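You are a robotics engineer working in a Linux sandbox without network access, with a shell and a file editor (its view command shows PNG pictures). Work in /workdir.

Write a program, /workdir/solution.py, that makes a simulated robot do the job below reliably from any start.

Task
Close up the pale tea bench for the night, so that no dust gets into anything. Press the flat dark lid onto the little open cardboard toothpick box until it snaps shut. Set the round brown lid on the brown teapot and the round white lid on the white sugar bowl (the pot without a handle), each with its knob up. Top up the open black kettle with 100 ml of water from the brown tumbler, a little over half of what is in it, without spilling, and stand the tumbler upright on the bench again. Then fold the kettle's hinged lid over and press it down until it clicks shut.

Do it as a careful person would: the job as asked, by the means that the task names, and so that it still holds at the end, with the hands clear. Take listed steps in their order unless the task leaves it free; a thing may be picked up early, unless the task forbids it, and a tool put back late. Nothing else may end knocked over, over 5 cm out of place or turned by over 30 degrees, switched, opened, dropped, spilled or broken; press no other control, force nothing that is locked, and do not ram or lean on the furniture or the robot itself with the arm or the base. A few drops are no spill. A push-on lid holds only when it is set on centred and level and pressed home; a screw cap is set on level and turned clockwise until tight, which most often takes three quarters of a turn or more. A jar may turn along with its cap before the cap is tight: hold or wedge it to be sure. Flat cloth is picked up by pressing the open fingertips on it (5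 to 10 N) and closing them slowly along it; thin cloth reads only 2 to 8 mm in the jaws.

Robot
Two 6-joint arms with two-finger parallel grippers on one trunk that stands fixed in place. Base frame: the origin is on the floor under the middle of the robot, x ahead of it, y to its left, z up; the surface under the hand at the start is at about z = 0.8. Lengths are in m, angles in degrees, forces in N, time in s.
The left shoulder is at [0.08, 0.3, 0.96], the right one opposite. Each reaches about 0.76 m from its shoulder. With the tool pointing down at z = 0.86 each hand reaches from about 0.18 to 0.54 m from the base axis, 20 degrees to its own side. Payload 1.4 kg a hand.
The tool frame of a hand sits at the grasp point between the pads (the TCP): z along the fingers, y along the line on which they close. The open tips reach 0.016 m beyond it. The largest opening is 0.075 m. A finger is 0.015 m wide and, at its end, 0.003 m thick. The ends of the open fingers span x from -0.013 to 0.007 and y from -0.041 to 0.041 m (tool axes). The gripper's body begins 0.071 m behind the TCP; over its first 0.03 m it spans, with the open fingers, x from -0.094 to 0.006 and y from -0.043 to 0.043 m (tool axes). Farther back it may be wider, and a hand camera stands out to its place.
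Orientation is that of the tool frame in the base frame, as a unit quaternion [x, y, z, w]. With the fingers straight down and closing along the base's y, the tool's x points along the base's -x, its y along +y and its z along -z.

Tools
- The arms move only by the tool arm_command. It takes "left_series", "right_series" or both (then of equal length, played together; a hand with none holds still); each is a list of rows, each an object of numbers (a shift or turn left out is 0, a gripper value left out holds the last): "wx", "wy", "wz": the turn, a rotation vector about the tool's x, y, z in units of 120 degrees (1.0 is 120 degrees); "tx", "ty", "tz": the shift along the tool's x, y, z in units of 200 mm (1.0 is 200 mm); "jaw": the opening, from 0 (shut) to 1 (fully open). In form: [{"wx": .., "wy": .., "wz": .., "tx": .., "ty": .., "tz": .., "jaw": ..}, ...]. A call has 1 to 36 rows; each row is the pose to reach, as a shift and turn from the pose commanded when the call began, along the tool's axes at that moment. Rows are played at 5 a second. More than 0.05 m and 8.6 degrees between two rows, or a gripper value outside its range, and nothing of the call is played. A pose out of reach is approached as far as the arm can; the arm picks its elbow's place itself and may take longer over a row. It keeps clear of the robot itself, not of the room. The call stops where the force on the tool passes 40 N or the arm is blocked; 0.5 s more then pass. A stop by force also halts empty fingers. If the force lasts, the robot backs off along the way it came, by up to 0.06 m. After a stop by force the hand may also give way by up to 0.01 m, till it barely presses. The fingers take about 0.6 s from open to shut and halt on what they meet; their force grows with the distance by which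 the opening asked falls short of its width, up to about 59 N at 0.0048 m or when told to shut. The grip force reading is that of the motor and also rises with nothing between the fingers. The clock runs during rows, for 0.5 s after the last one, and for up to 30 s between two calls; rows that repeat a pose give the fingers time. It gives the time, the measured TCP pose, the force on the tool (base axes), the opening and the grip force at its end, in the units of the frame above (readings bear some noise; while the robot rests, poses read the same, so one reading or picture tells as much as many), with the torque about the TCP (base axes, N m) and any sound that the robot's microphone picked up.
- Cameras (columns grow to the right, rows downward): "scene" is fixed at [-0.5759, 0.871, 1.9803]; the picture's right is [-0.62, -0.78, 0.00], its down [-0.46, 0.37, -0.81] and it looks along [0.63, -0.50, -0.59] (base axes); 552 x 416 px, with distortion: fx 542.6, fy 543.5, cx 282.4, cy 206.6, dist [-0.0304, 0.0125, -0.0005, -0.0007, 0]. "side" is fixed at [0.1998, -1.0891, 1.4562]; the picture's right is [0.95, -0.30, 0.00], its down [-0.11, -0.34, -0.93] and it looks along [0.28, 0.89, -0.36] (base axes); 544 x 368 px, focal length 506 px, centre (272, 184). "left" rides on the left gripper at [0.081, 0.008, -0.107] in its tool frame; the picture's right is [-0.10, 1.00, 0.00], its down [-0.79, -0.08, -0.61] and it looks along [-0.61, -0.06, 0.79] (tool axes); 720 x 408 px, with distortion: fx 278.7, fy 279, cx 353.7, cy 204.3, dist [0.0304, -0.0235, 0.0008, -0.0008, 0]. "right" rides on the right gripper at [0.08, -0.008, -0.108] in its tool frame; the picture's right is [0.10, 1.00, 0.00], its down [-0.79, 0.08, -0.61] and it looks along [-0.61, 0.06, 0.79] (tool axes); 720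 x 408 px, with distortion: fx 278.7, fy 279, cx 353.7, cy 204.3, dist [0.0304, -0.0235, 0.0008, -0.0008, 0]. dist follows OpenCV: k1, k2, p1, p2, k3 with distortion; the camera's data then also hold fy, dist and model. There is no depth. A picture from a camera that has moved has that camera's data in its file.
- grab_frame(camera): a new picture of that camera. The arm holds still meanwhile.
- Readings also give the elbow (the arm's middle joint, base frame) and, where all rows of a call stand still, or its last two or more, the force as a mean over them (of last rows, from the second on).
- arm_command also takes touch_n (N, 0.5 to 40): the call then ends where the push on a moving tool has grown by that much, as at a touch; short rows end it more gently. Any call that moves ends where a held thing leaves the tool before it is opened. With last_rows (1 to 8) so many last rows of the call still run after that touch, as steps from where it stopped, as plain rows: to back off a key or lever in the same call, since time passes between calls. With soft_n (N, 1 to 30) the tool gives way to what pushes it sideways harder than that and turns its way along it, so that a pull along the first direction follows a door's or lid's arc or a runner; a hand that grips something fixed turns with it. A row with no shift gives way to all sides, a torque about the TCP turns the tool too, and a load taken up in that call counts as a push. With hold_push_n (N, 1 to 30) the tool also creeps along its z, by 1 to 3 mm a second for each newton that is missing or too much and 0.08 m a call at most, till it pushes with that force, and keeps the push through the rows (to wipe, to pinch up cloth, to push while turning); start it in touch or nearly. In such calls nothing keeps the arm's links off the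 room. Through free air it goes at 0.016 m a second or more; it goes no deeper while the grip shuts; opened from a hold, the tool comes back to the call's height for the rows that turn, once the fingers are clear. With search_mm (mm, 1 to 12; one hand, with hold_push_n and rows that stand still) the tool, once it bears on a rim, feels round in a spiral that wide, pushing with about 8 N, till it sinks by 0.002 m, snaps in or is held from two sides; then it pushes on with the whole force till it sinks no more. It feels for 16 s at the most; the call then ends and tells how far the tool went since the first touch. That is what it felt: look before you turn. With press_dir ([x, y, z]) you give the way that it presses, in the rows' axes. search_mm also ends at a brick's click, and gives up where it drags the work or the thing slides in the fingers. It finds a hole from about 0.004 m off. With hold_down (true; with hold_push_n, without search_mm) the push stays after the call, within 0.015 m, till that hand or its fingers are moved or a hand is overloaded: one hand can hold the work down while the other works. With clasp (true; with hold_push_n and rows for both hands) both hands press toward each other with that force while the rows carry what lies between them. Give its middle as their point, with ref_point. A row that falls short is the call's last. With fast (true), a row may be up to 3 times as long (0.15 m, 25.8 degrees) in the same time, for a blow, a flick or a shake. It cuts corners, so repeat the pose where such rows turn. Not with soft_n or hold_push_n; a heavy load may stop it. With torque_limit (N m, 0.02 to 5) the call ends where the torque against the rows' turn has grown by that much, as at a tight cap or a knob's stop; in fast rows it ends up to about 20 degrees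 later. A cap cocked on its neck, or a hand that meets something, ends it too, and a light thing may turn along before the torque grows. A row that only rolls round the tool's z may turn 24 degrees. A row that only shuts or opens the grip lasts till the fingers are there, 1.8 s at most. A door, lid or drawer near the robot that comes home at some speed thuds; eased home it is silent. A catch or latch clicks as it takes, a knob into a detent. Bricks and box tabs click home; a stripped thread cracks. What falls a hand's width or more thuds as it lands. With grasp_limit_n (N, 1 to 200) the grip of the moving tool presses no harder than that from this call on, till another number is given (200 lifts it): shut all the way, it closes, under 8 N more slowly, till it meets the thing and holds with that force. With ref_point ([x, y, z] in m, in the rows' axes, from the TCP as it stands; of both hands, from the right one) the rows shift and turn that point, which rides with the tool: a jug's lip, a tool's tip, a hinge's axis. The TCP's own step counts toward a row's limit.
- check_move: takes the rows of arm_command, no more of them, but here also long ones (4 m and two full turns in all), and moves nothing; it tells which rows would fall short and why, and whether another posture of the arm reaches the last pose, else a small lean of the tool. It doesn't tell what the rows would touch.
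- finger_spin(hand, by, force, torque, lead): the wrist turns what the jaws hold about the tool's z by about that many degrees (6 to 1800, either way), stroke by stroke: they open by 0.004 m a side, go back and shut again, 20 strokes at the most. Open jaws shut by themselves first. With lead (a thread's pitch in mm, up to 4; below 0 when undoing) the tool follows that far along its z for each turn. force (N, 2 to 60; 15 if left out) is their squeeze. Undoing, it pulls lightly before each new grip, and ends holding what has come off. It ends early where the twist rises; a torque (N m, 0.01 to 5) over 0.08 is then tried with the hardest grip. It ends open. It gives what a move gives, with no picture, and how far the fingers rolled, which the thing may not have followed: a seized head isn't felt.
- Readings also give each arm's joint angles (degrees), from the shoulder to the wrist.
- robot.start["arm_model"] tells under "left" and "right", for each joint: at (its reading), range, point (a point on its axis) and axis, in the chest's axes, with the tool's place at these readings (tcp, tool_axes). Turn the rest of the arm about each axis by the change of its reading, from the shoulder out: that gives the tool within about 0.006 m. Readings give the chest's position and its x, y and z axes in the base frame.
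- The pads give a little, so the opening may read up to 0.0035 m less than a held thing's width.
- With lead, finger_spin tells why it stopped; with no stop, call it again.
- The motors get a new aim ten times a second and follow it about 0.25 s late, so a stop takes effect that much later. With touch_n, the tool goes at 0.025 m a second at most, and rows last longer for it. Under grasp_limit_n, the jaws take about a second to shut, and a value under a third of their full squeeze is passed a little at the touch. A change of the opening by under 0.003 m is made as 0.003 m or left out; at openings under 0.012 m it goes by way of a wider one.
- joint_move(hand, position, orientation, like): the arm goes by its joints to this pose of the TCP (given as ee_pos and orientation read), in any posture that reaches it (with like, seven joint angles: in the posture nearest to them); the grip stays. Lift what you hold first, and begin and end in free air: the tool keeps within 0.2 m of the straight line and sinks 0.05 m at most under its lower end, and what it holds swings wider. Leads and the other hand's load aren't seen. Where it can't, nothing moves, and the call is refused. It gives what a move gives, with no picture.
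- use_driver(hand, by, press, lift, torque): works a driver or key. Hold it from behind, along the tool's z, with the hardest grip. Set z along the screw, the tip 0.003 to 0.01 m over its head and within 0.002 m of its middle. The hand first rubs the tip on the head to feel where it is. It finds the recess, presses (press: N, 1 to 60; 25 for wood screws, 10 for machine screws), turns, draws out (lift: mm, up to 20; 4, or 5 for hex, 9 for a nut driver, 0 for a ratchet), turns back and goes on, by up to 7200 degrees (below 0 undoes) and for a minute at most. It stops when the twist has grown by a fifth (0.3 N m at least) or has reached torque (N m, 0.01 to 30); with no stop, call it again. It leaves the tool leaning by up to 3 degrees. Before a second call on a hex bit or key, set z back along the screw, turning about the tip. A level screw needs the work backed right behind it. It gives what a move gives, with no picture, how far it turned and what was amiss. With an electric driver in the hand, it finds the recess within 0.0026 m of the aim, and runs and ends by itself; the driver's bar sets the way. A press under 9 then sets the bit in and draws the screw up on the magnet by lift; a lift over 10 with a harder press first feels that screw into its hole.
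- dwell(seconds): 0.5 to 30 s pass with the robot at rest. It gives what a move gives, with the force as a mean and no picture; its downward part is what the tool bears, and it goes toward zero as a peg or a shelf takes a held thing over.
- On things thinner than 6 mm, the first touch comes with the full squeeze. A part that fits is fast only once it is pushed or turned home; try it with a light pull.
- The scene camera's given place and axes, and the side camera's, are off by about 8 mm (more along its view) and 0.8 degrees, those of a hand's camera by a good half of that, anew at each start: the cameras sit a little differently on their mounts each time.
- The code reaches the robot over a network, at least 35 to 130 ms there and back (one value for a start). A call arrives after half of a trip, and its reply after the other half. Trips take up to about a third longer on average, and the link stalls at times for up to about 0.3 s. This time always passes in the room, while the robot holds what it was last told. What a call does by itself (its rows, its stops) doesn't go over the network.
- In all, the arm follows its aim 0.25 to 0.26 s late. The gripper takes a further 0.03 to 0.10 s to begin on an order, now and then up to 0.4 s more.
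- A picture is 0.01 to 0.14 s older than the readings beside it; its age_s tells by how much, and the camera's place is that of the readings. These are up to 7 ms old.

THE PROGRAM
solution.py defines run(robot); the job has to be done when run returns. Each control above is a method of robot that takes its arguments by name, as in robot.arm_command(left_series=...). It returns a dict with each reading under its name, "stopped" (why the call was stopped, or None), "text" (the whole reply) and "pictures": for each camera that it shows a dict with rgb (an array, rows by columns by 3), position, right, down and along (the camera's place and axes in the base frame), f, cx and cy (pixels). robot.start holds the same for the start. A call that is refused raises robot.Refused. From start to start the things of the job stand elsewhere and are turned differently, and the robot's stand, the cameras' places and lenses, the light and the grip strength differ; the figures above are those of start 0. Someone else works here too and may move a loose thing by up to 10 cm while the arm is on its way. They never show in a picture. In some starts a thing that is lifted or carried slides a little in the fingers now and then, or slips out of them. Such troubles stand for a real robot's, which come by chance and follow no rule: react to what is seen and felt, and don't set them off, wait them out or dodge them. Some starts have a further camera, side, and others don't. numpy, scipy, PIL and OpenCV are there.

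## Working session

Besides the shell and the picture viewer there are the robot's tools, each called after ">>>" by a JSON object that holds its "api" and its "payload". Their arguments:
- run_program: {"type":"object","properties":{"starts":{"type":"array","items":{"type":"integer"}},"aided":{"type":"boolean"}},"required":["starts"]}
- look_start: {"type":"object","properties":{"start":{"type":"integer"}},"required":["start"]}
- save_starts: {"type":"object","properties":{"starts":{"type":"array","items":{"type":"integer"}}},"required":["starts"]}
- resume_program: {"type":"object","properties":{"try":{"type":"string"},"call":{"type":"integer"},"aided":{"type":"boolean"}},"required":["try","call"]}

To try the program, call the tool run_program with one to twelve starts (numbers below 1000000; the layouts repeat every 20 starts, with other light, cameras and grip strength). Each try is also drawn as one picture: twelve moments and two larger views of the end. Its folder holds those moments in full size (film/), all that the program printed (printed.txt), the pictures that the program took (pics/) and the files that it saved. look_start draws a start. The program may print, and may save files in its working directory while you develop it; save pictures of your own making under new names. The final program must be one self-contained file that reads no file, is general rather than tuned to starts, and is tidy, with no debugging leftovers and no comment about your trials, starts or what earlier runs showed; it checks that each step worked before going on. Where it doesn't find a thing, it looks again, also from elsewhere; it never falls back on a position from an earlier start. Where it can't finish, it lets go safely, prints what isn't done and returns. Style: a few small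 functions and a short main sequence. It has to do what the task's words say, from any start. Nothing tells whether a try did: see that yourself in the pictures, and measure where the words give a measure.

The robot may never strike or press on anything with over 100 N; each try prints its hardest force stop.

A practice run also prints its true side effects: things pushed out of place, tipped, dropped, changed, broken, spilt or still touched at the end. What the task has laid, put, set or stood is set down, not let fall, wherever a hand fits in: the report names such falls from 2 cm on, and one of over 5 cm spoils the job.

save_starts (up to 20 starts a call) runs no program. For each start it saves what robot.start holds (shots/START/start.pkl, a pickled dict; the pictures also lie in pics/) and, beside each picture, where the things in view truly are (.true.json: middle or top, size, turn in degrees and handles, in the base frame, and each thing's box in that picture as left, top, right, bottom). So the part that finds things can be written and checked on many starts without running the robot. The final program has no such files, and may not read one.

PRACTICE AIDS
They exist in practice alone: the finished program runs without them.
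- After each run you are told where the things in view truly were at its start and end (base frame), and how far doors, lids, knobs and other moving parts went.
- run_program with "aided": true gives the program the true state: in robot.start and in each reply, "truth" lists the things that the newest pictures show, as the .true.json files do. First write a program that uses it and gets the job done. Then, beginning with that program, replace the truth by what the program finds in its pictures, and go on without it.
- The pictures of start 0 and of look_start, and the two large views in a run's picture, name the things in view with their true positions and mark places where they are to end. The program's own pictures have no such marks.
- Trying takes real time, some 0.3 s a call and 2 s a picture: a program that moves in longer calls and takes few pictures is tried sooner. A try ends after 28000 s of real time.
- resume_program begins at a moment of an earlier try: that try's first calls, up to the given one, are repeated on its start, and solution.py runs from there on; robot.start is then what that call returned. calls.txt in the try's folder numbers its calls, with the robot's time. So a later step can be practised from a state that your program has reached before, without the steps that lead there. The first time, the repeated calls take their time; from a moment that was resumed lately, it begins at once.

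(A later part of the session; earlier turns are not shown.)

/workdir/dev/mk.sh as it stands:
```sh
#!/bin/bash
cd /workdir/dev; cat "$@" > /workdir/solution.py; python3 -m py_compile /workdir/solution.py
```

View /workdir/view/a.png

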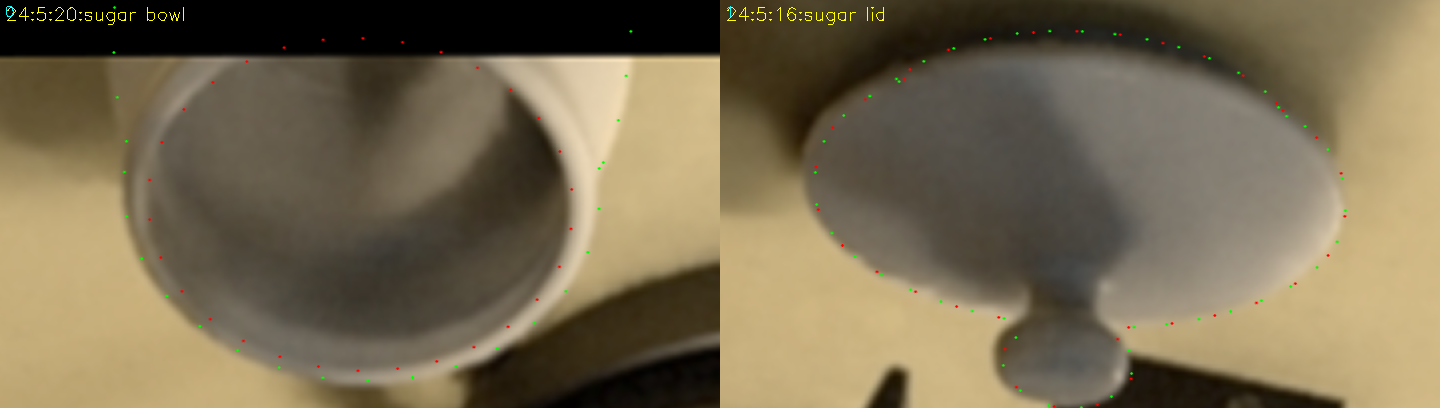

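```bash
cd /workdir; ls; ls src; wc -l src/*.py; cat src/mk.sh src/ed.py
```

```text
__pycache__
dev
pics
runs
shots
solution.py
src
start0
view
J.pkl
K.pkl
Q.pkl
V.pkl
a_geo.py
b_view.py
c_scene.py
d_arm.py
dv.py
e_job.py
e_pour.py
ed.py
lib.py
mk.sh
mv.py
rel.py
t0.py
t1.py
t10.py
t11.py
t12.py
t13.py
t14.py
t15.py
t16.py
t17.py
t18.py
t19.py
t2.py
t20.py
t21.py
t22.py
t23.py
t24.py
t25.py
t26.py
t27.py
t28.py
t29.py
t3.py
t30.py
t31.py
t4.py
t5.py
t6.py
t7.py
t8.py
t9.py
tap.py
tr.py
x1.py
x2.py
x3.py
x4.py
x5.py
x6.py
x7.py
   154 src/a_geo.py
   160 src/b_view.py
   160 src/c_scene.py
   221 src/d_arm.py
    53 src/dv.py
   303 src/e_job.py
   225 src/e_pour.py
     7 src/ed.py
  1223 src/lib.py
    30 src/mv.py
     8 src/rel.py
    13 src/t0.py
     8 src/t1.py
     7 src/t10.py
     8 src/t11.py
    13 src/t12.py
    16 src/t13.py
    12 src/t14.py
    14 src/t15.py
    26 src/t16.py
    22 src/t17.py
    16 src/t18.py
     9 src/t19.py
    22 src/t2.py
     9 src/t20.py
    23 src/t21.py
    17 src/t22.py
    23 src/t23.py
    43 src/t24.py
    18 src/t25.py
    14 src/t26.py
    14 src/t27.py
    22 src/t28.py
    27 src/t29.py
    19 src/t3.py
    50 src/t30.py
    16 src/t31.py
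    28 src/t4.py
    27 src/t5.py
    17 src/t6.py
    17 src/t7.py
    12 src/t8.py
    16 src/t9.py
    52 src/tap.py
    12 src/tr.py
    11 src/x1.py
    23 src/x2.py
    30 src/x3.py
    30 src/x4.py
    40 src/x5.py
    17 src/x6.py
    30 src/x7.py
  3387 total
#!/bin/bash
cd /workdir/src; cat a_geo.py b_view.py c_scene.py d_arm.py $(ls e_*.py 2>/dev/null) > lib.py; cat lib.py "$@" > /workdir/solution.py; python3 -m py_compile /workdir/solution.py
def sub(p,*pairs):
    p='/workdir/src/'+p; s=open(p).read()
    for a,b in zip(pairs[::2],pairs[1::2]):
        assert s.count(a)==1,(p,a,s.count(a)); s=s.replace(a,b)
    open(p,'w').write(s)
def between(p,a,b,new):
    p='/workdir/src/'+p; s=open(p).read(); assert s.count(a)==1,(a,s.count(a)); i=s.index(a); j=s.index(b,i+1) if b else len(s); open(p,'w').write(s[:i]+new+s[j:])
```

```bash
cd /workdir/src; cat a_geo.py b_view.py
```

```text
"""Close up the tea bench: shut the toothpick box, lid both pots, top up the kettle and shut it.

Things are found by fitting their outlines in the hand cameras' pictures. The same fits tell how
far each hand truly lies from its readings. Poses are 4 x 4 matrices in the base frame.
"""
from contextlib import suppress
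from itertools import islice

import cv2
import numpy as np
from numpy.linalg import inv, norm
from scipy.linalg import block_diag
from scipy.spatial import ConvexHull
from scipy.spatial.transform import Rotation

BENCH = 0.8
JAW = 0.075
JOINTS = [0, 1, 3, 4, 5, 6]
GIVE = 1 / np.array([80, 80, 80, 25, 10, 10])  # radians that each joint yields per N m
LASH = np.radians(0.15)  # how far the first joint trails its motor
X, Y, Z = np.eye(3)
SWELL = float(__import__("os").environ.get("SWELL", 0.6))


class Trouble(Exception):
    """A step can't go on as planned."""


# ---------------------------------------------------------------- geometry

def frame(p=(0, 0, 0), axes=np.eye(3)):
    pose = np.eye(4)
    pose[:3, :3], pose[:3, 3] = axes, p
    return pose


def shift(x=0.0, y=0.0, z=0.0):
    return frame((x, y, z))


def spin(vector):
    return cv2.Rodrigues(np.array(vector, float))[0]


def turn(axis, degrees):
    return frame(axes=spin(axis * np.radians(degrees)))


def pointing(yaw, lean):
    """Tool axes with the fingers swung from straight down toward the heading yaw."""
    return turn(Z, yaw) @ turn(Y, 180 - lean)


def place(pose, points):
    return np.asarray(points) @ pose[:3, :3].T + pose[:3, 3]


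def nudge(pose, step):
    return frame(pose[:3, 3] + step[:3], spin(step[3:]) @ pose[:3, :3])


def gap(a, b):
    """The shift and the rotation vector that nudge pose a onto pose b."""
    return np.r_[b[:3, 3] - a[:3, 3], cv2.Rodrigues(b[:3, :3] @ a[:3, :3].T)[0].ravel()]


def tilt(pose):
    return np.degrees(np.arccos(np.clip(pose[2, 2], -1, 1)))


def spread(mm, degrees):
    return np.diag(np.r_[np.ones(3) * mm / 1000, np.ones(3) * np.radians(degrees)] ** 2)


PLAY = spread(1.5, 0.4)  # what joint offsets don't explain of a hand's error
SEAT = spread(0.3, 0.3)  # how far a standing thing may differ from its model


def grid(*axes):
    return np.stack(np.meshgrid(*axes), -1).reshape(-1, len(axes))


# ---------------------------------------------------------------- shapes: convex parts, given in mm

def lathe(*profile):
    a = np.linspace(0, 2 * np.pi, 40, endpoint=False)
    return np.vstack([np.c_[r * np.cos(a), r * np.sin(a), z + 0 * a] for r, z in profile]) / 1000


def block(x, y, z):
    return grid(x, y, z) / 1000


def tube(*knots):
    ball = lathe(*[(np.cos(a), np.sin(a)) for a in np.linspace(-1.57, 1.57, 5)])[::5]
    balls = [np.array([x, 0, z]) / 1000 + r * ball for x, z, r in knots]
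    return [np.vstack(pair) for pair in zip(balls, balls[1:])]


def fingers(width):
    cuts = [[[front, inner, z], [front, outer, z], [back, inner / 2, z], [back, inner / 2 + 1, z]]
            for z, front, back, inner, outer in ((16, 5.9, -2.1, 0, 3.7), (-7.6, 5.9, -21.9, 0.2, 7.1),
                                                 (-37.4, 6.8, -45.1, 2.6, 18.3), (-56, 7.7, -66, 5, 25))]
    return [(np.array(a + b) / 1000 + Y * width / 2) * [1, side, 1]
            for side in (1, -1) for a, b in zip(cuts, cuts[1:])]


def palm(width):
    reach = width * 500 + 27
    return [block((9, -94), (-reach, reach), (-56, -68)), block((8, -94), (-50, 50), (-66, -95))]


def hand_balls(width):
    """Balls (x, y, z, radius) that fill the gripper, its camera and the wrist."""
    half = width * 500
    sides = [(1, half + 2, 11, 5), (-4, half + 2, 0, 8), (-12, half + 3, -16, 14), (-18, half + 5, -38, 19),
             (-15, 27, -76, 25), (-45, 27, -76, 27), (-73, 27, -80, 25)]
    middle = [(83, 0, -111, 24), (35, 0, -135, 20), (-43, 0, -125, 42), (-43, 0, -175, 42), (-108, 0, -175, 45)]
    return np.vstack([sides, np.array(sides) * [1, -1, 1, 1], middle]) / 1000


def hinge(angle):
    return shift(0.062, 0, 0.215) @ turn(Y, angle)


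OPEN = 82
FLAP = np.maximum(lathe((50, -6), (55.5, -2), (55.5, 1.5), (45, 4.5), (25, 7.5)), [-0.047, -1, -1]) - X * 0.059
KNOB = lathe((5.5, 17), (11.3, 20.3), (11.5, 23.5), (8, 26.5)) - X * 0.0746
SHAPES = {  # name: colour cue, roughness of the model in mm, degrees after which it looks the same (0: round), parts
    "sugar lid": ("white", 0.3, 0, [lathe((38.7, 7.7), (38.7, 9.7), (24, 15.4), (8, 19.5)), lathe((32.3, 0), (32.3, 7.7)),
                                    lathe((5.3, 19), (5.3, 28)), lathe((6, 26.5), (9.3, 30), (9.3, 33), (6, 35.9))]),
    "teapot lid": ("red", 0.8, 0, [lathe((34, 6.4), (34, 7.9), (22, 14.4), (6, 19.4)), lathe((27.5, 0), (27.5, 7)),
                                   lathe((4.1, 19), (4.1, 25)), lathe((4, 24.4), (7.9, 27.4), (7.9, 29.4), (4.5, 32.4))]),
    "box lid": ("dark", 0.3, 180, [block((-31, 31), (-18.5, 18.5), (0, 8))]),
    "box": ("dark", 0.3, 180, [block((-30, 30), (-17.5, 17.5), (0, 20))]),
    "sugar bowl": ("white", 1.6, 0, [lathe((28.4, 0), (35.8, 11), (42.3, 24), (43.8, 34), (42.8, 42), (40, 51), (37.8, 58)),
                                     lathe((39.1, 60.5), (39.1, 64.4), (37.6, 65.9))]),
    "teapot": ("red", 2.0, 0, [lathe((34.3, 0), (42, 13), (51.4, 30), (55.5, 46), (53.6, 62), (48.9, 78), (37.5, 90)),
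                               lathe((34.5, 90), (34.5, 93.5))]),
    "tumbler": ("smoke", 1.6, 0, [lathe((26.3, 0), (28.1, 3), (29.9, 45), (31.7, 87), (33.5, 128.5), (33, 130))]),
    "kettle": ("dark", 2.0, 360, [lathe((78.5, 22), (69.5, 115), (58.5, 211.5)), lathe((87.8, 0), (89.6, 15.3), (87.5, 23.5))]
               + tube((60, 195, 11.3), (105, 195.5, 11.3), (121, 176, 11.3), (127, 85, 11.3), (112, 59, 11.3), (71, 56, 11.3))
               + tube((-50, 178, 17), (-75, 208, 5.3)) + [place(hinge(OPEN), FLAP)]),
}
DETAILS = {  # what is still seen of a thing from close by
    "box": ("dark", 0.3, 180, [block((-29.8, 29.8), (-17.3, 17.3), [20])]),
    "sugar bowl": ("dark", 0.3, 0, [lathe((35, 65.5))]),
    "teapot": ("dark", 0.3, 0, [lathe((31, 93.5))]),
    "kettle": ("dark", 1.0, 360, [place(hinge(OPEN), KNOB)]),
}
CLUTTER = {  # the teapot's handle and spout; the kettle's switch, and the towel, warmer and tray that stand beside it
    "teapot": [lathe((102, 0), (102, 88))],
    "kettle": [block((25, 68), (-108, -55), (25, 52)), block((-290, -160), (-235, -85), (0, 20)),
               block((-760, -360), (-80, 250), (0, 380)), block((550, 970), (-240, 40), (0, 60))]}


# ---------------------------------------------------------------- pictures

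class View:
    """An undistorted picture, its colour cues and the pose of its camera."""

    def __init__(self, picture):
        self.f, self.centre = picture["f"], np.array([picture["cx"], picture["cy"]])
        ideal = np.array([[self.f, 0, picture["cx"]], [0, self.f, picture["cy"]], [0, 0, 1]])
        lens = ideal.copy()
        lens[1, 1] = picture.get("fy", self.f)
        rows, columns = picture["rgb"].shape[:2]
        u, v = cv2.initUndistortRectifyMap(lens, np.array(picture.get("dist", [0] * 5), float), None, ideal,
                                           (columns, rows), cv2.CV_32FC1)
        self.rgb = cv2.remap(cv2.GaussianBlur(picture["rgb"].astype(np.float32), (0, 0), 0.6), u, v, cv2.INTER_LINEAR)
        self.free = ((u > 3) & (u < columns - 4) & (v > 3) & (v < rows - 4)).astype(np.float32)
        axes = np.array([picture["right"], picture["down"], picture["along"]]).T
        self.pose = frame(picture["position"], Rotation.from_matrix(axes).as_matrix())
        self.grey = self.rgb[..., 1].copy()
        self.cues, self.dim = {"dark": -self.grey}, 0.08 * np.percentile(self.grey, 90)

    def bench_colour(self):
        spots = grid(np.linspace(0.35, 0.7, 40), np.linspace(-0.4, 0.45, 80), [BENCH])
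        pixels = self.project(spots)
        colours = self.read(self.rgb, pixels[self.read(self.free, pixels) > 0.99]) + 1
        colours = colours[colours[:, 1] > np.percentile(colours[:, 1], 40)]
        unclipped = colours[:, 0] < max(250, np.percentile(colours[:, 0], 10) + 0.1)
        return np.median(colours[unclipped] / colours[unclipped, 1:2], 0)

    def set_cues(self, bench):
        """Cues that are nought on the bench, in light and shadow alike."""
        self.cues["red"] = (2.5 * (self.rgb[..., 0] / bench[0] - self.grey)).astype(np.float32)
        self.cues["white"] = (2.5 * (self.rgb[..., 2] / bench[2] - self.grey)).astype(np.float32)
        self.cues["smoke"], self.cues["water"] = self.cues["red"] - self.grey, self.cues["white"] / 2 - self.cues["red"]

    def local(self, points):
        return (points - self.pose[:3, 3]) @ self.pose[:3, :3]

    def project(self, points):
        c = self.local(points)
        return np.where(c[..., 2:] > 0.01, self.f * c[..., :2] / np.maximum(c[..., 2:], 0.01) + self.centre, -999)

    def read(self, image, pixels):
        if not pixels.size:
            return np.zeros(pixels.shape[:-1] + image.shape[2:])
        table = pixels.reshape(len(pixels), -1, 2).astype(np.float32)
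        return cv2.remap(image, table, None, cv2.INTER_LINEAR).reshape(pixels.shape[:-1] + image.shape[2:])

    def hull(self, points):
        points = points[self.local(points)[:, 2] > 0.01]
        pixels = self.project(points)
        corners = cv2.convexHull(pixels.astype(np.float32), returnPoints=False).ravel() if len(points) > 2 else []
        return points[corners], pixels[corners]

    def paint(self, parts, grow):
        mask = np.zeros(self.grey.shape, np.uint8)
        for _, pixels in map(self.hull, parts):
            if len(pixels):
                cv2.fillPoly(mask, [pixels.round().astype(np.int32)], 1)
        return cv2.dilate(mask, np.ones((2 * grow + 1,) * 2, np.uint8))

    def outline(self, parts, count=120):
        """Points on the silhouette, as dense as count round the first part, and its normals in the picture."""
        hulls = [(points, pixels, np.roll(pixels, -1, 0) - pixels) for points, pixels in map(self.hull, parts) if len(points) > 2]
        if not hulls:
            return np.zeros((0, 3)), np.zeros((0, 2))
        pitch = max(1.5, norm(hulls[0][2], axis=1).sum() / count)
        outward = [sides[:, ::-1] * [1, -1] / (norm(sides, axis=1)[:, None] + 1e-9) for _, _, sides in hulls]
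        spots, normals = [], []
        for k, (points, pixels, sides) in enumerate(hulls):
            way = np.r_[0, np.cumsum(norm(sides, axis=1))]
            i, share = np.divmod(np.interp(np.arange(pitch / 2, way[-1], pitch), way, np.arange(len(way))), 1)
            i = i.astype(int) % len(points)
            j = (i + 1) % len(points)
            beside = pixels[i] + sides[i] * share[:, None] + 1.5 * outward[k][i]
            keep = np.ones(len(i), bool)
            for other in set(range(len(hulls))) - {k}:
                keep &= ((hulls[other][1] * outward[other]).sum(1) - beside @ outward[other].T).min(1) < 0
            depth = self.local(points)[:, 2]
            share = share * depth[i] / (share * depth[i] + (1 - share) * depth[j])
            spots.append((points[i] + (points[j] - points[i]) * share[:, None])[keep])
            normals.append(outward[k][i][keep])
        return np.vstack(spots), np.vstack(normals)

    def contrast(self, pixels, normals, cue, width):
        """How well each of several placings of an outline parts the cue from its surroundings."""
        inner, outer = pixels - width * normals, pixels + width * normals
        step = self.read(self.cues[cue], inner) - self.read(self.cues[cue], outer)
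        light = self.read(self.grey, inner) + self.read(self.grey, outer) + 2 * self.dim
        return ((np.clip(step / light / 0.2, -0.5, 1) - 0.3) * self.read(self.free, pixels)).sum(-1)

    def edges(self, pixels, normals, cue, reach):
        """The offset along each normal to the clearest edge within reach, and its strength."""
        offsets = np.arange(-reach - 1.5, reach + 1.6, 0.5)
        lines = pixels[:, None] + normals[:, None] * offsets[:, None]
        along = (normals[:, ::-1] * [1, -1])[:, None]
        values = sum(self.read(self.cues[cue], lines + k * along) for k in (-1, 0, 1)) / 3
        grey = self.read(self.grey, lines)
        steps = values[:, :-4] - values[:, 4:]
        left, middle, right, offsets = steps[:, :-2], steps[:, 1:-1], steps[:, 2:], offsets[3:-3]
        strength = middle / ((grey[:, 1:-5] + grey[:, 5:-1]) / 2 + self.dim) * ((middle >= left) & (middle > right))
        best = np.arange(len(pixels)), (strength * (1 - 0.4 * (offsets / reach) ** 2)).argmax(1)
        peak = 0.25 * (left - right)[best] / np.minimum((left - 2 * middle + right)[best], -1e-6)
        return offsets[best[1]] + np.clip(peak, -0.5, 0.5), strength[best]

    def slopes(self, points, normals, pivot):
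        """Pixels that each outline point moves outward for a nudge about the pivot."""
        c = self.local(points)
        push = np.c_[normals, -(normals * c[:, :2]).sum(1) / c[:, 2]] * self.f / c[:, 2:] @ self.pose[:3, :3].T
        return np.c_[push, np.cross(points - pivot, push)]


class Fit:
    """The pose near a guess at which the parts' outline lies on the picture's edges. Blur may swell or
    shrink the outline by some part of a pixel."""

    def __init__(self, view, parts, cue, rough, guess, prior, start=np.zeros(6), reaches=(6, 5, 4, 3, 3, 3), swell=SWELL):
        self.step, self.cov, self.pose = start, prior, guess
        self.quality = self.shown = self.strain = 0.0
        known = block_diag(inv(prior), swell ** -2)
        for reach in reaches:
            pose = nudge(guess, self.step)
            points, normals = view.outline([place(pose, part) for part in parts])
            free = view.read(view.free, view.project(points)) > 0.99
            if free.sum() < 12:
                self.quality = self.shown = 0.0
                return
            points, normals = points[free], normals[free]
            offsets, strength = view.edges(view.project(points), normals, cue, reach)
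            slopes, found = np.c_[view.slopes(points, normals, pose[:3, 3]), np.ones(len(points))], strength > 0.1
            slack = np.hypot(0.7, rough / 1000 * norm(slopes[:, :3], axis=1))
            wanted, miss = offsets + slopes[:, :6] @ self.step, offsets
            for _ in range(4):
                weighed = slopes.T * found / (1 + (miss / (0.3 * reach)) ** 2) / (2 * slack) ** 2
                cov = inv(known + weighed @ slopes)
                best = cov @ weighed @ wanted
                miss = wanted - slopes @ best
            self.step, self.cov = best[:6], cov[:6, :6]
            self.swell = best[6]
            self.quality, self.shown = np.mean(found / (1 + (miss / slack) ** 4)), free.mean()
        self.pose = nudge(guess, self.step)
        self.strain = np.sqrt(self.step @ inv(prior) @ self.step)

    def good(self, quality, shown):
        return self.quality > quality and self.shown > shown and self.strain < 4


def camera_mount(view, tool, width):
    """Where the camera truly sits in the tool frame, from the outline of the fingertips."""
    view.pose = inv(tool) @ view.pose
    parts = fingers(width)
    view.free = view.free * (1 - view.paint(palm(width) + [part for part in parts if part[:, 2].max() < -0.03], 0))
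    points, normals = view.outline(parts)
    steps = grid(*[np.linspace(-0.012, 0.012, 17)] * 2, [-0.005, 0, 0.005]) @ view.pose[:3, :3].T
    best = steps[view.contrast(view.project(points + steps[:, None]), normals, "dark", 3).argmax()]
    prior = spread(4, 0.3)
    centred = [part - view.pose[:3, 3] for part in parts]
    fit = Fit(view, centred, "dark", 0.2, frame(view.pose[:3, 3]), prior, np.r_[best, 0, 0, 0], (8, 6, 4, 3, 2, 2), float(__import__('os').environ.get('FSWELL', 0.01)))
    return frame(view.pose[:3, 3]) @ inv(fit.pose) @ view.pose
```

```bash
cd /workdir/src; cat c_scene.py d_arm.py
```

```text
# ---------------------------------------------------------------- what is known of the bench

class Thing:
    def __init__(self, scene, name, slot, shapes=SHAPES):
        self.scene, self.name, self.slot = scene, name, slot
        self.cue, self.rough, self.period, parts = shapes[name]
        self.detail = Thing(scene, name, slot, DETAILS) if shapes is SHAPES and name in DETAILS else None
        self.reshape(parts)
        self.stands = self.sure = False
        self.loose = True
        self.wanted = 0.86 if self.rough < 1 else 0.7

    @property
    def pose(self):
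        x, y, yaw = self.scene.state[self.slot]
        return frame((x, y, BENCH), spin(Z * yaw))

    def reshape(self, parts):
        self.parts = parts
        self.walls = [np.unique(ConvexHull(part, qhull_options="QJ").equations.round(5), axis=0) for part in parts + CLUTTER.get(self.name, [])]

    def distance(self, points):
        points = place(inv(self.pose), points)
        return np.min([(points @ walls[:, :3].T + walls[:, 3]).max(1) for walls in self.walls], 0)

    def solids(self):
        pose = self.pose
        return [place(pose, part) for part in self.parts]

    def fit(self, view, guess, prior, **options):
        return Fit(view, self.parts, self.cue, self.rough, guess, prior, **options)

    def placings(self, view, parts, spots, yaws, width, count):
        """The most promising (x, y, yaw) among these spots and turns."""
        spots = spots[view.read(view.free, view.project(spots + Z * parts[0][:, 2].mean())) > 0]
        cells = np.unique(np.round((spots - spots[:1]) / 0.08), axis=0, return_inverse=True)[1].ravel()
        ranked = []
        for cell in set(cells):
            group = spots[cells == cell]
            middle, tries = group.mean(0), []
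            pixels = max(2, width * view.f / view.local(middle)[2])
            for yaw in yaws:
                points, normals = view.outline([place(frame(middle, spin(Z * yaw)), part) for part in parts], count)
                if len(points):
                    scores = view.contrast(view.project(points + (group - middle)[:, None]), normals, self.cue, pixels)
                    tries.append((scores.max(), *group[scores.argmax(), :2], yaw))
            ranked += sorted(tries)[-1:]
        return [np.array(entry[1:]) for entry in sorted(ranked, reverse=True)[:5] if entry[0] > 0.1 * count]

    def guesses(self, view, radius):
        """Likely (x, y, yaw) within radius of where it was: first by the body, then by handle and spout."""
        pitch = np.ptp(self.parts[0][:, 1]) / 7
        spots = grid(np.arange(0.2, 0.8, pitch), np.arange(-0.5, 0.5, pitch), [BENCH])
        spots = spots[norm(spots - self.pose[:3, 3], axis=1) < radius]
        if self.period < 360:
            return self.placings(view, self.parts, spots, np.radians(np.arange(0, self.period or 1, 15)), pitch * 0.8, 24)
        rough = self.placings(view, self.parts[:2], spots, [0], pitch * 0.8, 24)
        steps = np.linspace(-pitch, pitch, 11)
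        yaws = np.radians(np.arange(0, 360, 7.5))
        return [guess for x, y, _ in rough[:2]
                for guess in self.placings(view, self.parts, grid(x + steps, y + steps, [BENCH]), yaws, 0.004, 60)[:1]]


class Scene:
    """A Kalman filter over the errors of both arms' readings and the places of the things."""

    def __init__(self):
        self.state = np.zeros(30 + 3 * len(SHAPES))
        self.cov = np.diag(np.r_[np.tile(np.r_[np.radians([1, 1.5, 1.5, 3, 3, 3]) ** 2, [0.003 ** 2] * 3, np.diag(PLAY)], 2),
                                 np.ones(3 * len(SHAPES))])
        self.things = {name: Thing(self, name, np.arange(3) + 30 + 3 * i) for i, name in enumerate(SHAPES)}
        self.arms, self.heard, self.lid_angle, self.water = [], "", OPEN, []

    def swing_lid(self, angle):
        kettle, self.lid_angle = self.things["kettle"], angle
        kettle.reshape(kettle.parts[:-1] + [place(hinge(angle), FLAP)])
        kettle.detail.reshape([place(hinge(angle), KNOB)])

    def standing(self, but=()):
        return [thing for thing in self.things.values() if thing.stands and thing not in but]

    def fade(self, slot, kept, variance):
        """Forgets part of what is known of these states."""
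        self.cov[slot] *= kept
        self.cov[:, slot] *= kept
        self.cov[slot, slot] += (1 - kept ** 2) * variance

    def link(self, arm, thing, position):
        """How the pose of a thing, as the arm's camera sees it, depends on the state."""
        lever = np.eye(6)
        lever[:3, 3:] = np.cross(np.eye(3), position - arm.pose[:3, 3]).T
        matrix = np.zeros((6, len(self.state)))
        matrix[:, thing.slot] = np.eye(6)[:, [0, 1, 5]]
        matrix[:, arm.slot] = -lever @ arm.drift(arm.q)
        return matrix

    def learn(self, link, fit):
        prior = link @ self.cov @ link.T + SEAT
        gain = self.cov @ link.T @ inv(prior)
        self.state += gain @ fit.step
        self.cov -= gain @ (prior - fit.cov) @ gain.T

    def aim(self, view, arm, thing):
        view.pose = arm.pose @ arm.mount
        hidden = [part for other in self.standing() if other.sure and other.name != thing.name for part in other.solids()]
        hidden += [place(other.pose, part) for other in self.arms if other is not arm
                   for part in fingers(other.width) + palm(other.width)]
        view.free = view.clear * (1 - view.paint(hidden, 3))

    def track(self, view, arm, thing):
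        """Looks for a thing where it should be; doubts that place if it shows clearly and is empty."""
        self.aim(view, arm, thing)
        link = self.link(arm, thing, thing.pose[:3, 3])
        prior = link @ self.cov @ link.T + SEAT
        steps = np.linspace(-2.5, 2.5, 13) * np.sqrt(prior[0, 0] + prior[1, 1])
        here = self.state[thing.slot]
        guesses = thing.placings(view, thing.parts, grid(here[0] + steps, here[1] + steps, [BENCH]), here[2:], 0.003, 40)
        fit = thing.fit(view, thing.pose, prior, start=np.r_[(guesses + [here])[0][:2] - here[:2], 0, 0, 0, 0])
        if fit.good(0.62, 0.4):
            self.learn(link, fit)
            thing.sure = True
            return True
        thing.sure &= not (fit.shown > 0.7 and (fit.quality < 0.48 or fit.strain > 4))
        return False

    def search(self, view, arm, thing, radius):
        """Looks for a thing within radius of where it was."""
        self.aim(view, arm, thing)
        loose = np.array([0.03, 0.03, 0.3 if thing.period else 1e-3]) ** 2
        tries = []
        for guess in thing.guesses(view, radius):
            pose = frame((*guess[:2], BENCH), spin(Z * guess[2]))
            link = self.link(arm, thing, pose[:3, 3])
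            prior = link[:, arm.slot] @ self.cov[np.ix_(arm.slot, arm.slot)] @ link[:, arm.slot].T + SEAT
            prior[[0, 1, 5], [0, 1, 5]] += loose
            fit = thing.fit(view, pose, prior, reaches=(10, 8, 6, 5, 4, 3, 3, 3))
            if fit.good(thing.wanted, 0.55 if thing.period == 360 else 0.7):
                tries.append((fit.quality, guess, link, fit))
        if tries:
            _, self.state[thing.slot], link, fit = max(tries, key=lambda entry: entry[0])
            self.fade(thing.slot, 0, loose)
            self.learn(link, fit)
            thing.sure = thing.stands = True
        return bool(tries)

    def look(self, arm, target=None):
        """Takes a picture, and learns from all that it shows. Tells whether the target was seen."""
        view, seen = arm.picture(), False
        for thing in self.standing([target]):
            self.track(view, arm, thing)
        if target:
            self.cov[target.slot, target.slot] += np.array([0.002, 0.002, 0.03 * bool(target.period)]) ** 2
            seen = any([self.track(view, arm, shape) for shape in (target.detail, target) if shape])
            target.sure |= seen
        for thing in self.things.values():
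            if thing.loose and (not thing.sure or thing is target and not seen):
                seen |= self.search(view, arm, thing, 2) and thing is target
        return seen


# ---------------------------------------------------------------- the arms

class Arm:
    """One arm. Its poses are true ones: the readings, put right by what the scene has learnt."""

    def __init__(self, robot, scene, side):
        self.robot, self.scene, self.side = robot, scene, side
        self.slot = np.arange(15) + 15 * len(scene.arms)
        scene.arms.append(self)
        model, chest = robot.start["arm_model"][side], robot.start["chest position"]
        self.zero, self.limits = np.radians(model["at"])[JOINTS], np.radians(model["range"])[JOINTS]
        self.pivots, self.axes = np.array(model["point"])[JOINTS] + chest, np.array(model["axis"])[JOINTS]
        self.axes /= norm(self.axes, axis=1)[:, None]
        self.tool = frame(np.add(model["tcp"], chest), Rotation.from_matrix(np.array(model["tool_axes"]).T).as_matrix())
        self.zero_slopes = self.chain(self.zero)[1] * np.c_[[1, 1, 1, 0, 0, 0]]
        self.q, self.thing, self.held, self.bench_colour = self.zero, None, None, None
        self.shut, self.lash = False, 0.0
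        self.read(robot.start)
        self.command = self.reading
        self.mount = camera_mount(View(robot.start["pictures"][side]), self.reading, self.width)

    def chain(self, q):
        """The tool's pose as read at these joint angles, its Jacobian and the joints' places."""
        link, pivots, axes = np.eye(4), [], []
        for pivot, axis, angle in zip(self.pivots, self.axes, q - self.zero):
            pivots.append(link[:3, :3] @ pivot + link[:3, 3])
            axes.append(link[:3, :3] @ axis)
            swing = spin(axis * angle)
            link = link @ frame(pivot - swing @ pivot, swing)
        pose = link @ self.tool
        return pose, np.c_[np.cross(axes, pose[:3, 3] - pivots), axes].T, np.array(pivots)

    def drift(self, q):
        """How the tool's error follows from joint offsets, a fixed shift and the play at this posture."""
        return np.c_[self.chain(q)[1] - self.zero_slopes, np.eye(6)[:, :3], np.eye(6)]

    def true(self, q):
        return nudge(self.chain(q + self.lash * np.eye(6)[0])[0], self.drift(q) @ self.scene.state[self.slot])

    @property
    def pose(self):
        return self.true(self.q)

    @property
    def slack(self):
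        """How far the command lies above the tool."""
        return self.command[2, 3] - self.reading[2, 3]

    @property
    def load(self):
        return [place(self.held, part) for part in self.thing.parts] if self.thing else []

    def solve(self, goal, q=None, model=None):
        """Joint angles that bring the tool to the goal, or None."""
        q, weights = self.q if q is None else q, np.array([1, 1, 1, 0.3, 0.3, 0.3])
        for _ in range(30):
            miss = gap((model or self.true)(q), goal) * weights
            if norm(miss) < 3e-5:
                return q
            slopes = self.chain(q)[1] * weights[:, None]
            step = np.linalg.solve(slopes.T @ slopes + 1e-4 * np.eye(6), slopes.T @ miss)
            q = np.clip(q + step / max(1, np.abs(step).max() / 0.5), *(self.limits + [0.03, -0.03]).T)
        return None

    def heading(self, point):
        return np.degrees(np.arctan2(*(point[:2] - self.pivots[0, :2])[::-1]))

    def read(self, reply):
        value = lambda name: np.array(reply[f"{self.side}_{name}"], float)
        self.reading = frame(value("ee_pos"), Rotation.from_quat(value("orientation")).as_matrix())
        self.width, self.force = float(value("grip_width")), value("ft_force")
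        q = np.radians(value("joint angles"))[JOINTS]
        finer = self.solve(self.reading, q, lambda q: self.chain(q)[0])
        kept = np.exp(-norm(q - self.q) / 0.8)
        self.scene.state[self.slot[9:]] *= kept
        self.scene.fade(self.slot[9:], kept, np.diag(PLAY))
        q = q if finer is None else finer
        self.q, self.lash = q, np.clip(self.lash + self.q[0] - q[0], -LASH, LASH)
        return reply

    def send(self, moves, jaw=None, **options):
        """Sends rows, given as poses relative to the last command."""
        rows = []
        for move in moves:
            step = gap(np.eye(4), move) / np.repeat([0.2, np.radians(120)], 3)
            rows.append(dict(zip(("tx", "ty", "tz", "wx", "wy", "wz"), map(float, step))))
            if jaw is not None:
                rows[-1]["jaw"] = float(np.clip(jaw / JAW, 0, 1))
        try:
            reply = self.read(self.robot.arm_command(**{self.side + "_series": rows}, **options))
        except self.robot.Refused as refusal:
            raise Trouble(f"a move was refused: {refusal}")
        self.command = self.reading if reply["stopped"] else self.command @ moves[-1]
        self.scene.heard += "".join(line for line in reply["text"].splitlines() if line.startswith("heard"))
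        if reply["stopped"]:
            raise Trouble(f"the {self.side} arm was stopped: {reply['stopped']}")

    def play(self, path):
        """Goes through joint postures, counted from where the tool is read to be."""
        for first in range(0, len(path), 36):
            self.send([inv(self.reading) @ self.chain(q)[0] for q in path[first:first + 36]])

    def bear(self, force):
        """Tenses the joints so that the tool, if it can't move, exerts this much more force."""
        step = GIVE * (force @ self.chain(self.q)[1][:3])
        self.play([self.q + step * share for share in (0.3, 0.7, 1)])

    def relax(self):
        """Takes the command back to where the tool is, so that it presses on nothing."""
        step = gap(np.eye(4), inv(self.command) @ self.reading)
        self.send([nudge(np.eye(4), step * share) for share in (0.25, 0.5, 0.75, 1)])

    def timed(self, postures, pace):
        """Rows along a chain of postures that start and end gently; pace 1 is 0.15 m a second at most."""
        fine = np.vstack([np.linspace(a, b, 8, endpoint=False) for a, b in zip(postures, postures[1:])] + [postures[-1]])
        poses = [self.chain(q)[0] for q in fine]
        steps = [gap(a, b) for a, b in zip(poses, poses[1:])]
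        way = np.cumsum([0] + [max(norm(s[:3]) / 0.03, norm(s[3:]) / 0.11, 1e-6) for s in steps])
        share = np.linspace(0, 1, int(1.5 * way[-1] / pace) + 2)[1:]
        return np.array([np.interp(share ** 2 * (3 - 2 * share) * way[-1], way, joint) for joint in fine.T]).T

    def follow(self, poses, pace=1.0, rest=0):
        postures = [self.q]
        for pose in poses:
            postures.append(self.solve(pose, postures[-1]))
            if postures[-1] is None:
                raise Trouble(f"a pose is out of the {self.side} arm's reach")
        self.play([*self.timed(postures, pace), *postures[-1:] * rest])

    def line(self, goal, pace=1.0, rest=0):
        start = self.pose
        step = gap(start, goal)
        shares = np.linspace(0, 1, int(norm(step * [1, 1, 1, 0.2, 0.2, 0.2]) / 0.015) + 2)[1:]
        self.follow([nudge(start, step * share) for share in shares], pace, rest)

    def settle(self, goal, mm, height_mm=None, degrees=0.8, tries=10):
        """Works the soft joints onto the goal; tells whether they got there."""
        for left in range(tries, -1, -1):
            miss = gap(self.pose, goal)
            if norm(miss[:2]) < mm / 1000 and abs(miss[2]) < (height_mm or mm) / 1000 and norm(miss[3:]) < np.radians(degrees):
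                return True
            if left:
                self.line(goal, rest=2)
        return False

    def set_jaws(self, width, **options):
        self.shut = width == 0
        self.send([np.eye(4)] * 4, width, **options)

    def balls(self, q, width):
        """Centres and radii of balls that fill the arm and its load, and which of them may come down to the bench."""
        pose, pivots = self.true(q), self.chain(q)[2]
        hand = np.vstack([hand_balls(width)] + [np.c_[part, np.zeros(len(part))][::len(part) // 60 + 1] for part in self.load])
        links = np.vstack([np.linspace(pivots[2], pivots[3], 5), (pivots[1] + pivots[2]) / 2])
        radii = np.r_[hand[:, 3], [0.045] * len(links)]
        return np.r_[place(pose, hand[:, :3]), links], radii, radii < 0.02

    def clearance(self, postures, but=(), width=None, landing=False):
        """The least room that the arm and its load leave to the bench, the things and the other arm."""
        centres, radii, low = map(np.concatenate, zip(*[self.balls(q, width or self.width) for q in postures]))
        other = next(arm for arm in self.scene.arms if arm is not self)
        other_centres, other_radii, _ = other.balls(other.q, other.width)
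        rooms = [thing.distance(centres) for thing in self.scene.standing(but)]
        rooms.append((norm(centres[:, None] - other_centres, axis=2) - other_radii).min(1))
        rooms.append(centres[:, 2] - BENCH + landing * low)
        return (np.min(rooms, 0) - radii).min()

    def go(self, goal, pace=1.0):
        """Goes to the goal by the shortest way that keeps clear of all that is known."""
        end = self.solve(goal)
        if end is None:
            raise Trouble(f"a pose is out of the {self.side} arm's reach")
        ways = [[self.q, end]]
        for up, back in ((0.04, 0), (0.08, 0.03), (0.04, 0.08), (0.12, 0.08), (0.08, 0.15), (0.16, 0.15), (0.1, 0.25)):
            stops = []
            for q in (self.q, (self.q + end) / 2, end):
                pose = self.true(q)
                heading = turn(Z, self.heading(pose[:3, 3]))
                stops.append(self.solve(nudge(pose, np.r_[place(heading, (-back, 0, up)), 0, 0, 0]), q))
            ways += [[self.q, *via, end] for via in (stops[1:2], stops[::2]) if all(q is not None for q in via)]
        wanted = min(0.035, self.clearance([self.q, end]) - 0.002)
        rooms = []
        for way in ways:
            rooms.append(self.clearance(self.timed(way, 1.0)))
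            if rooms[-1] >= wanted:
                break
        if max(rooms) < min(wanted, 0.008):
            raise Trouble(f"the {self.side} arm finds no clear way")
        self.play(self.timed(ways[int(np.argmax(rooms))], pace))

    def picture(self):
        """A view from the hand's camera, taken again if the arm was still creeping."""
        for _ in range(3):
            before, picture = self.reading, self.robot.grab_frame(camera=self.side)["pictures"][self.side]
            self.read(self.robot.dwell(seconds=0.5))
            if norm(gap(before, self.reading)[:3]) < 0.0007:
                break
        view = View(picture)
        view.pose = self.mount
        view.free = view.clear = view.free * (1 - view.paint(fingers(self.width) + palm(self.width), 4))
        view.unladen = view.free
        view.free = view.clear = view.free * (1 - view.paint(self.load, 5))
        view.pose = self.pose @ self.mount
        if self.bench_colour is None:
            self.bench_colour = view.bench_colour()
        view.set_cues(self.bench_colour)
        return view

    def around(self, heading, radius, height, lean):
        """A pose at this heading and distance from the arm's foot."""
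        return shift(*self.pivots[0, :2], height) @ turn(Z, heading) @ shift(radius) @ pointing(0, lean)

    @property
    def home(self):
        return self.around(0, 0.2, BENCH + 0.22, 15)

    def park(self):
        if norm(gap(self.pose, self.home)[:3]) > 0.03:
            self.go(self.home)
```

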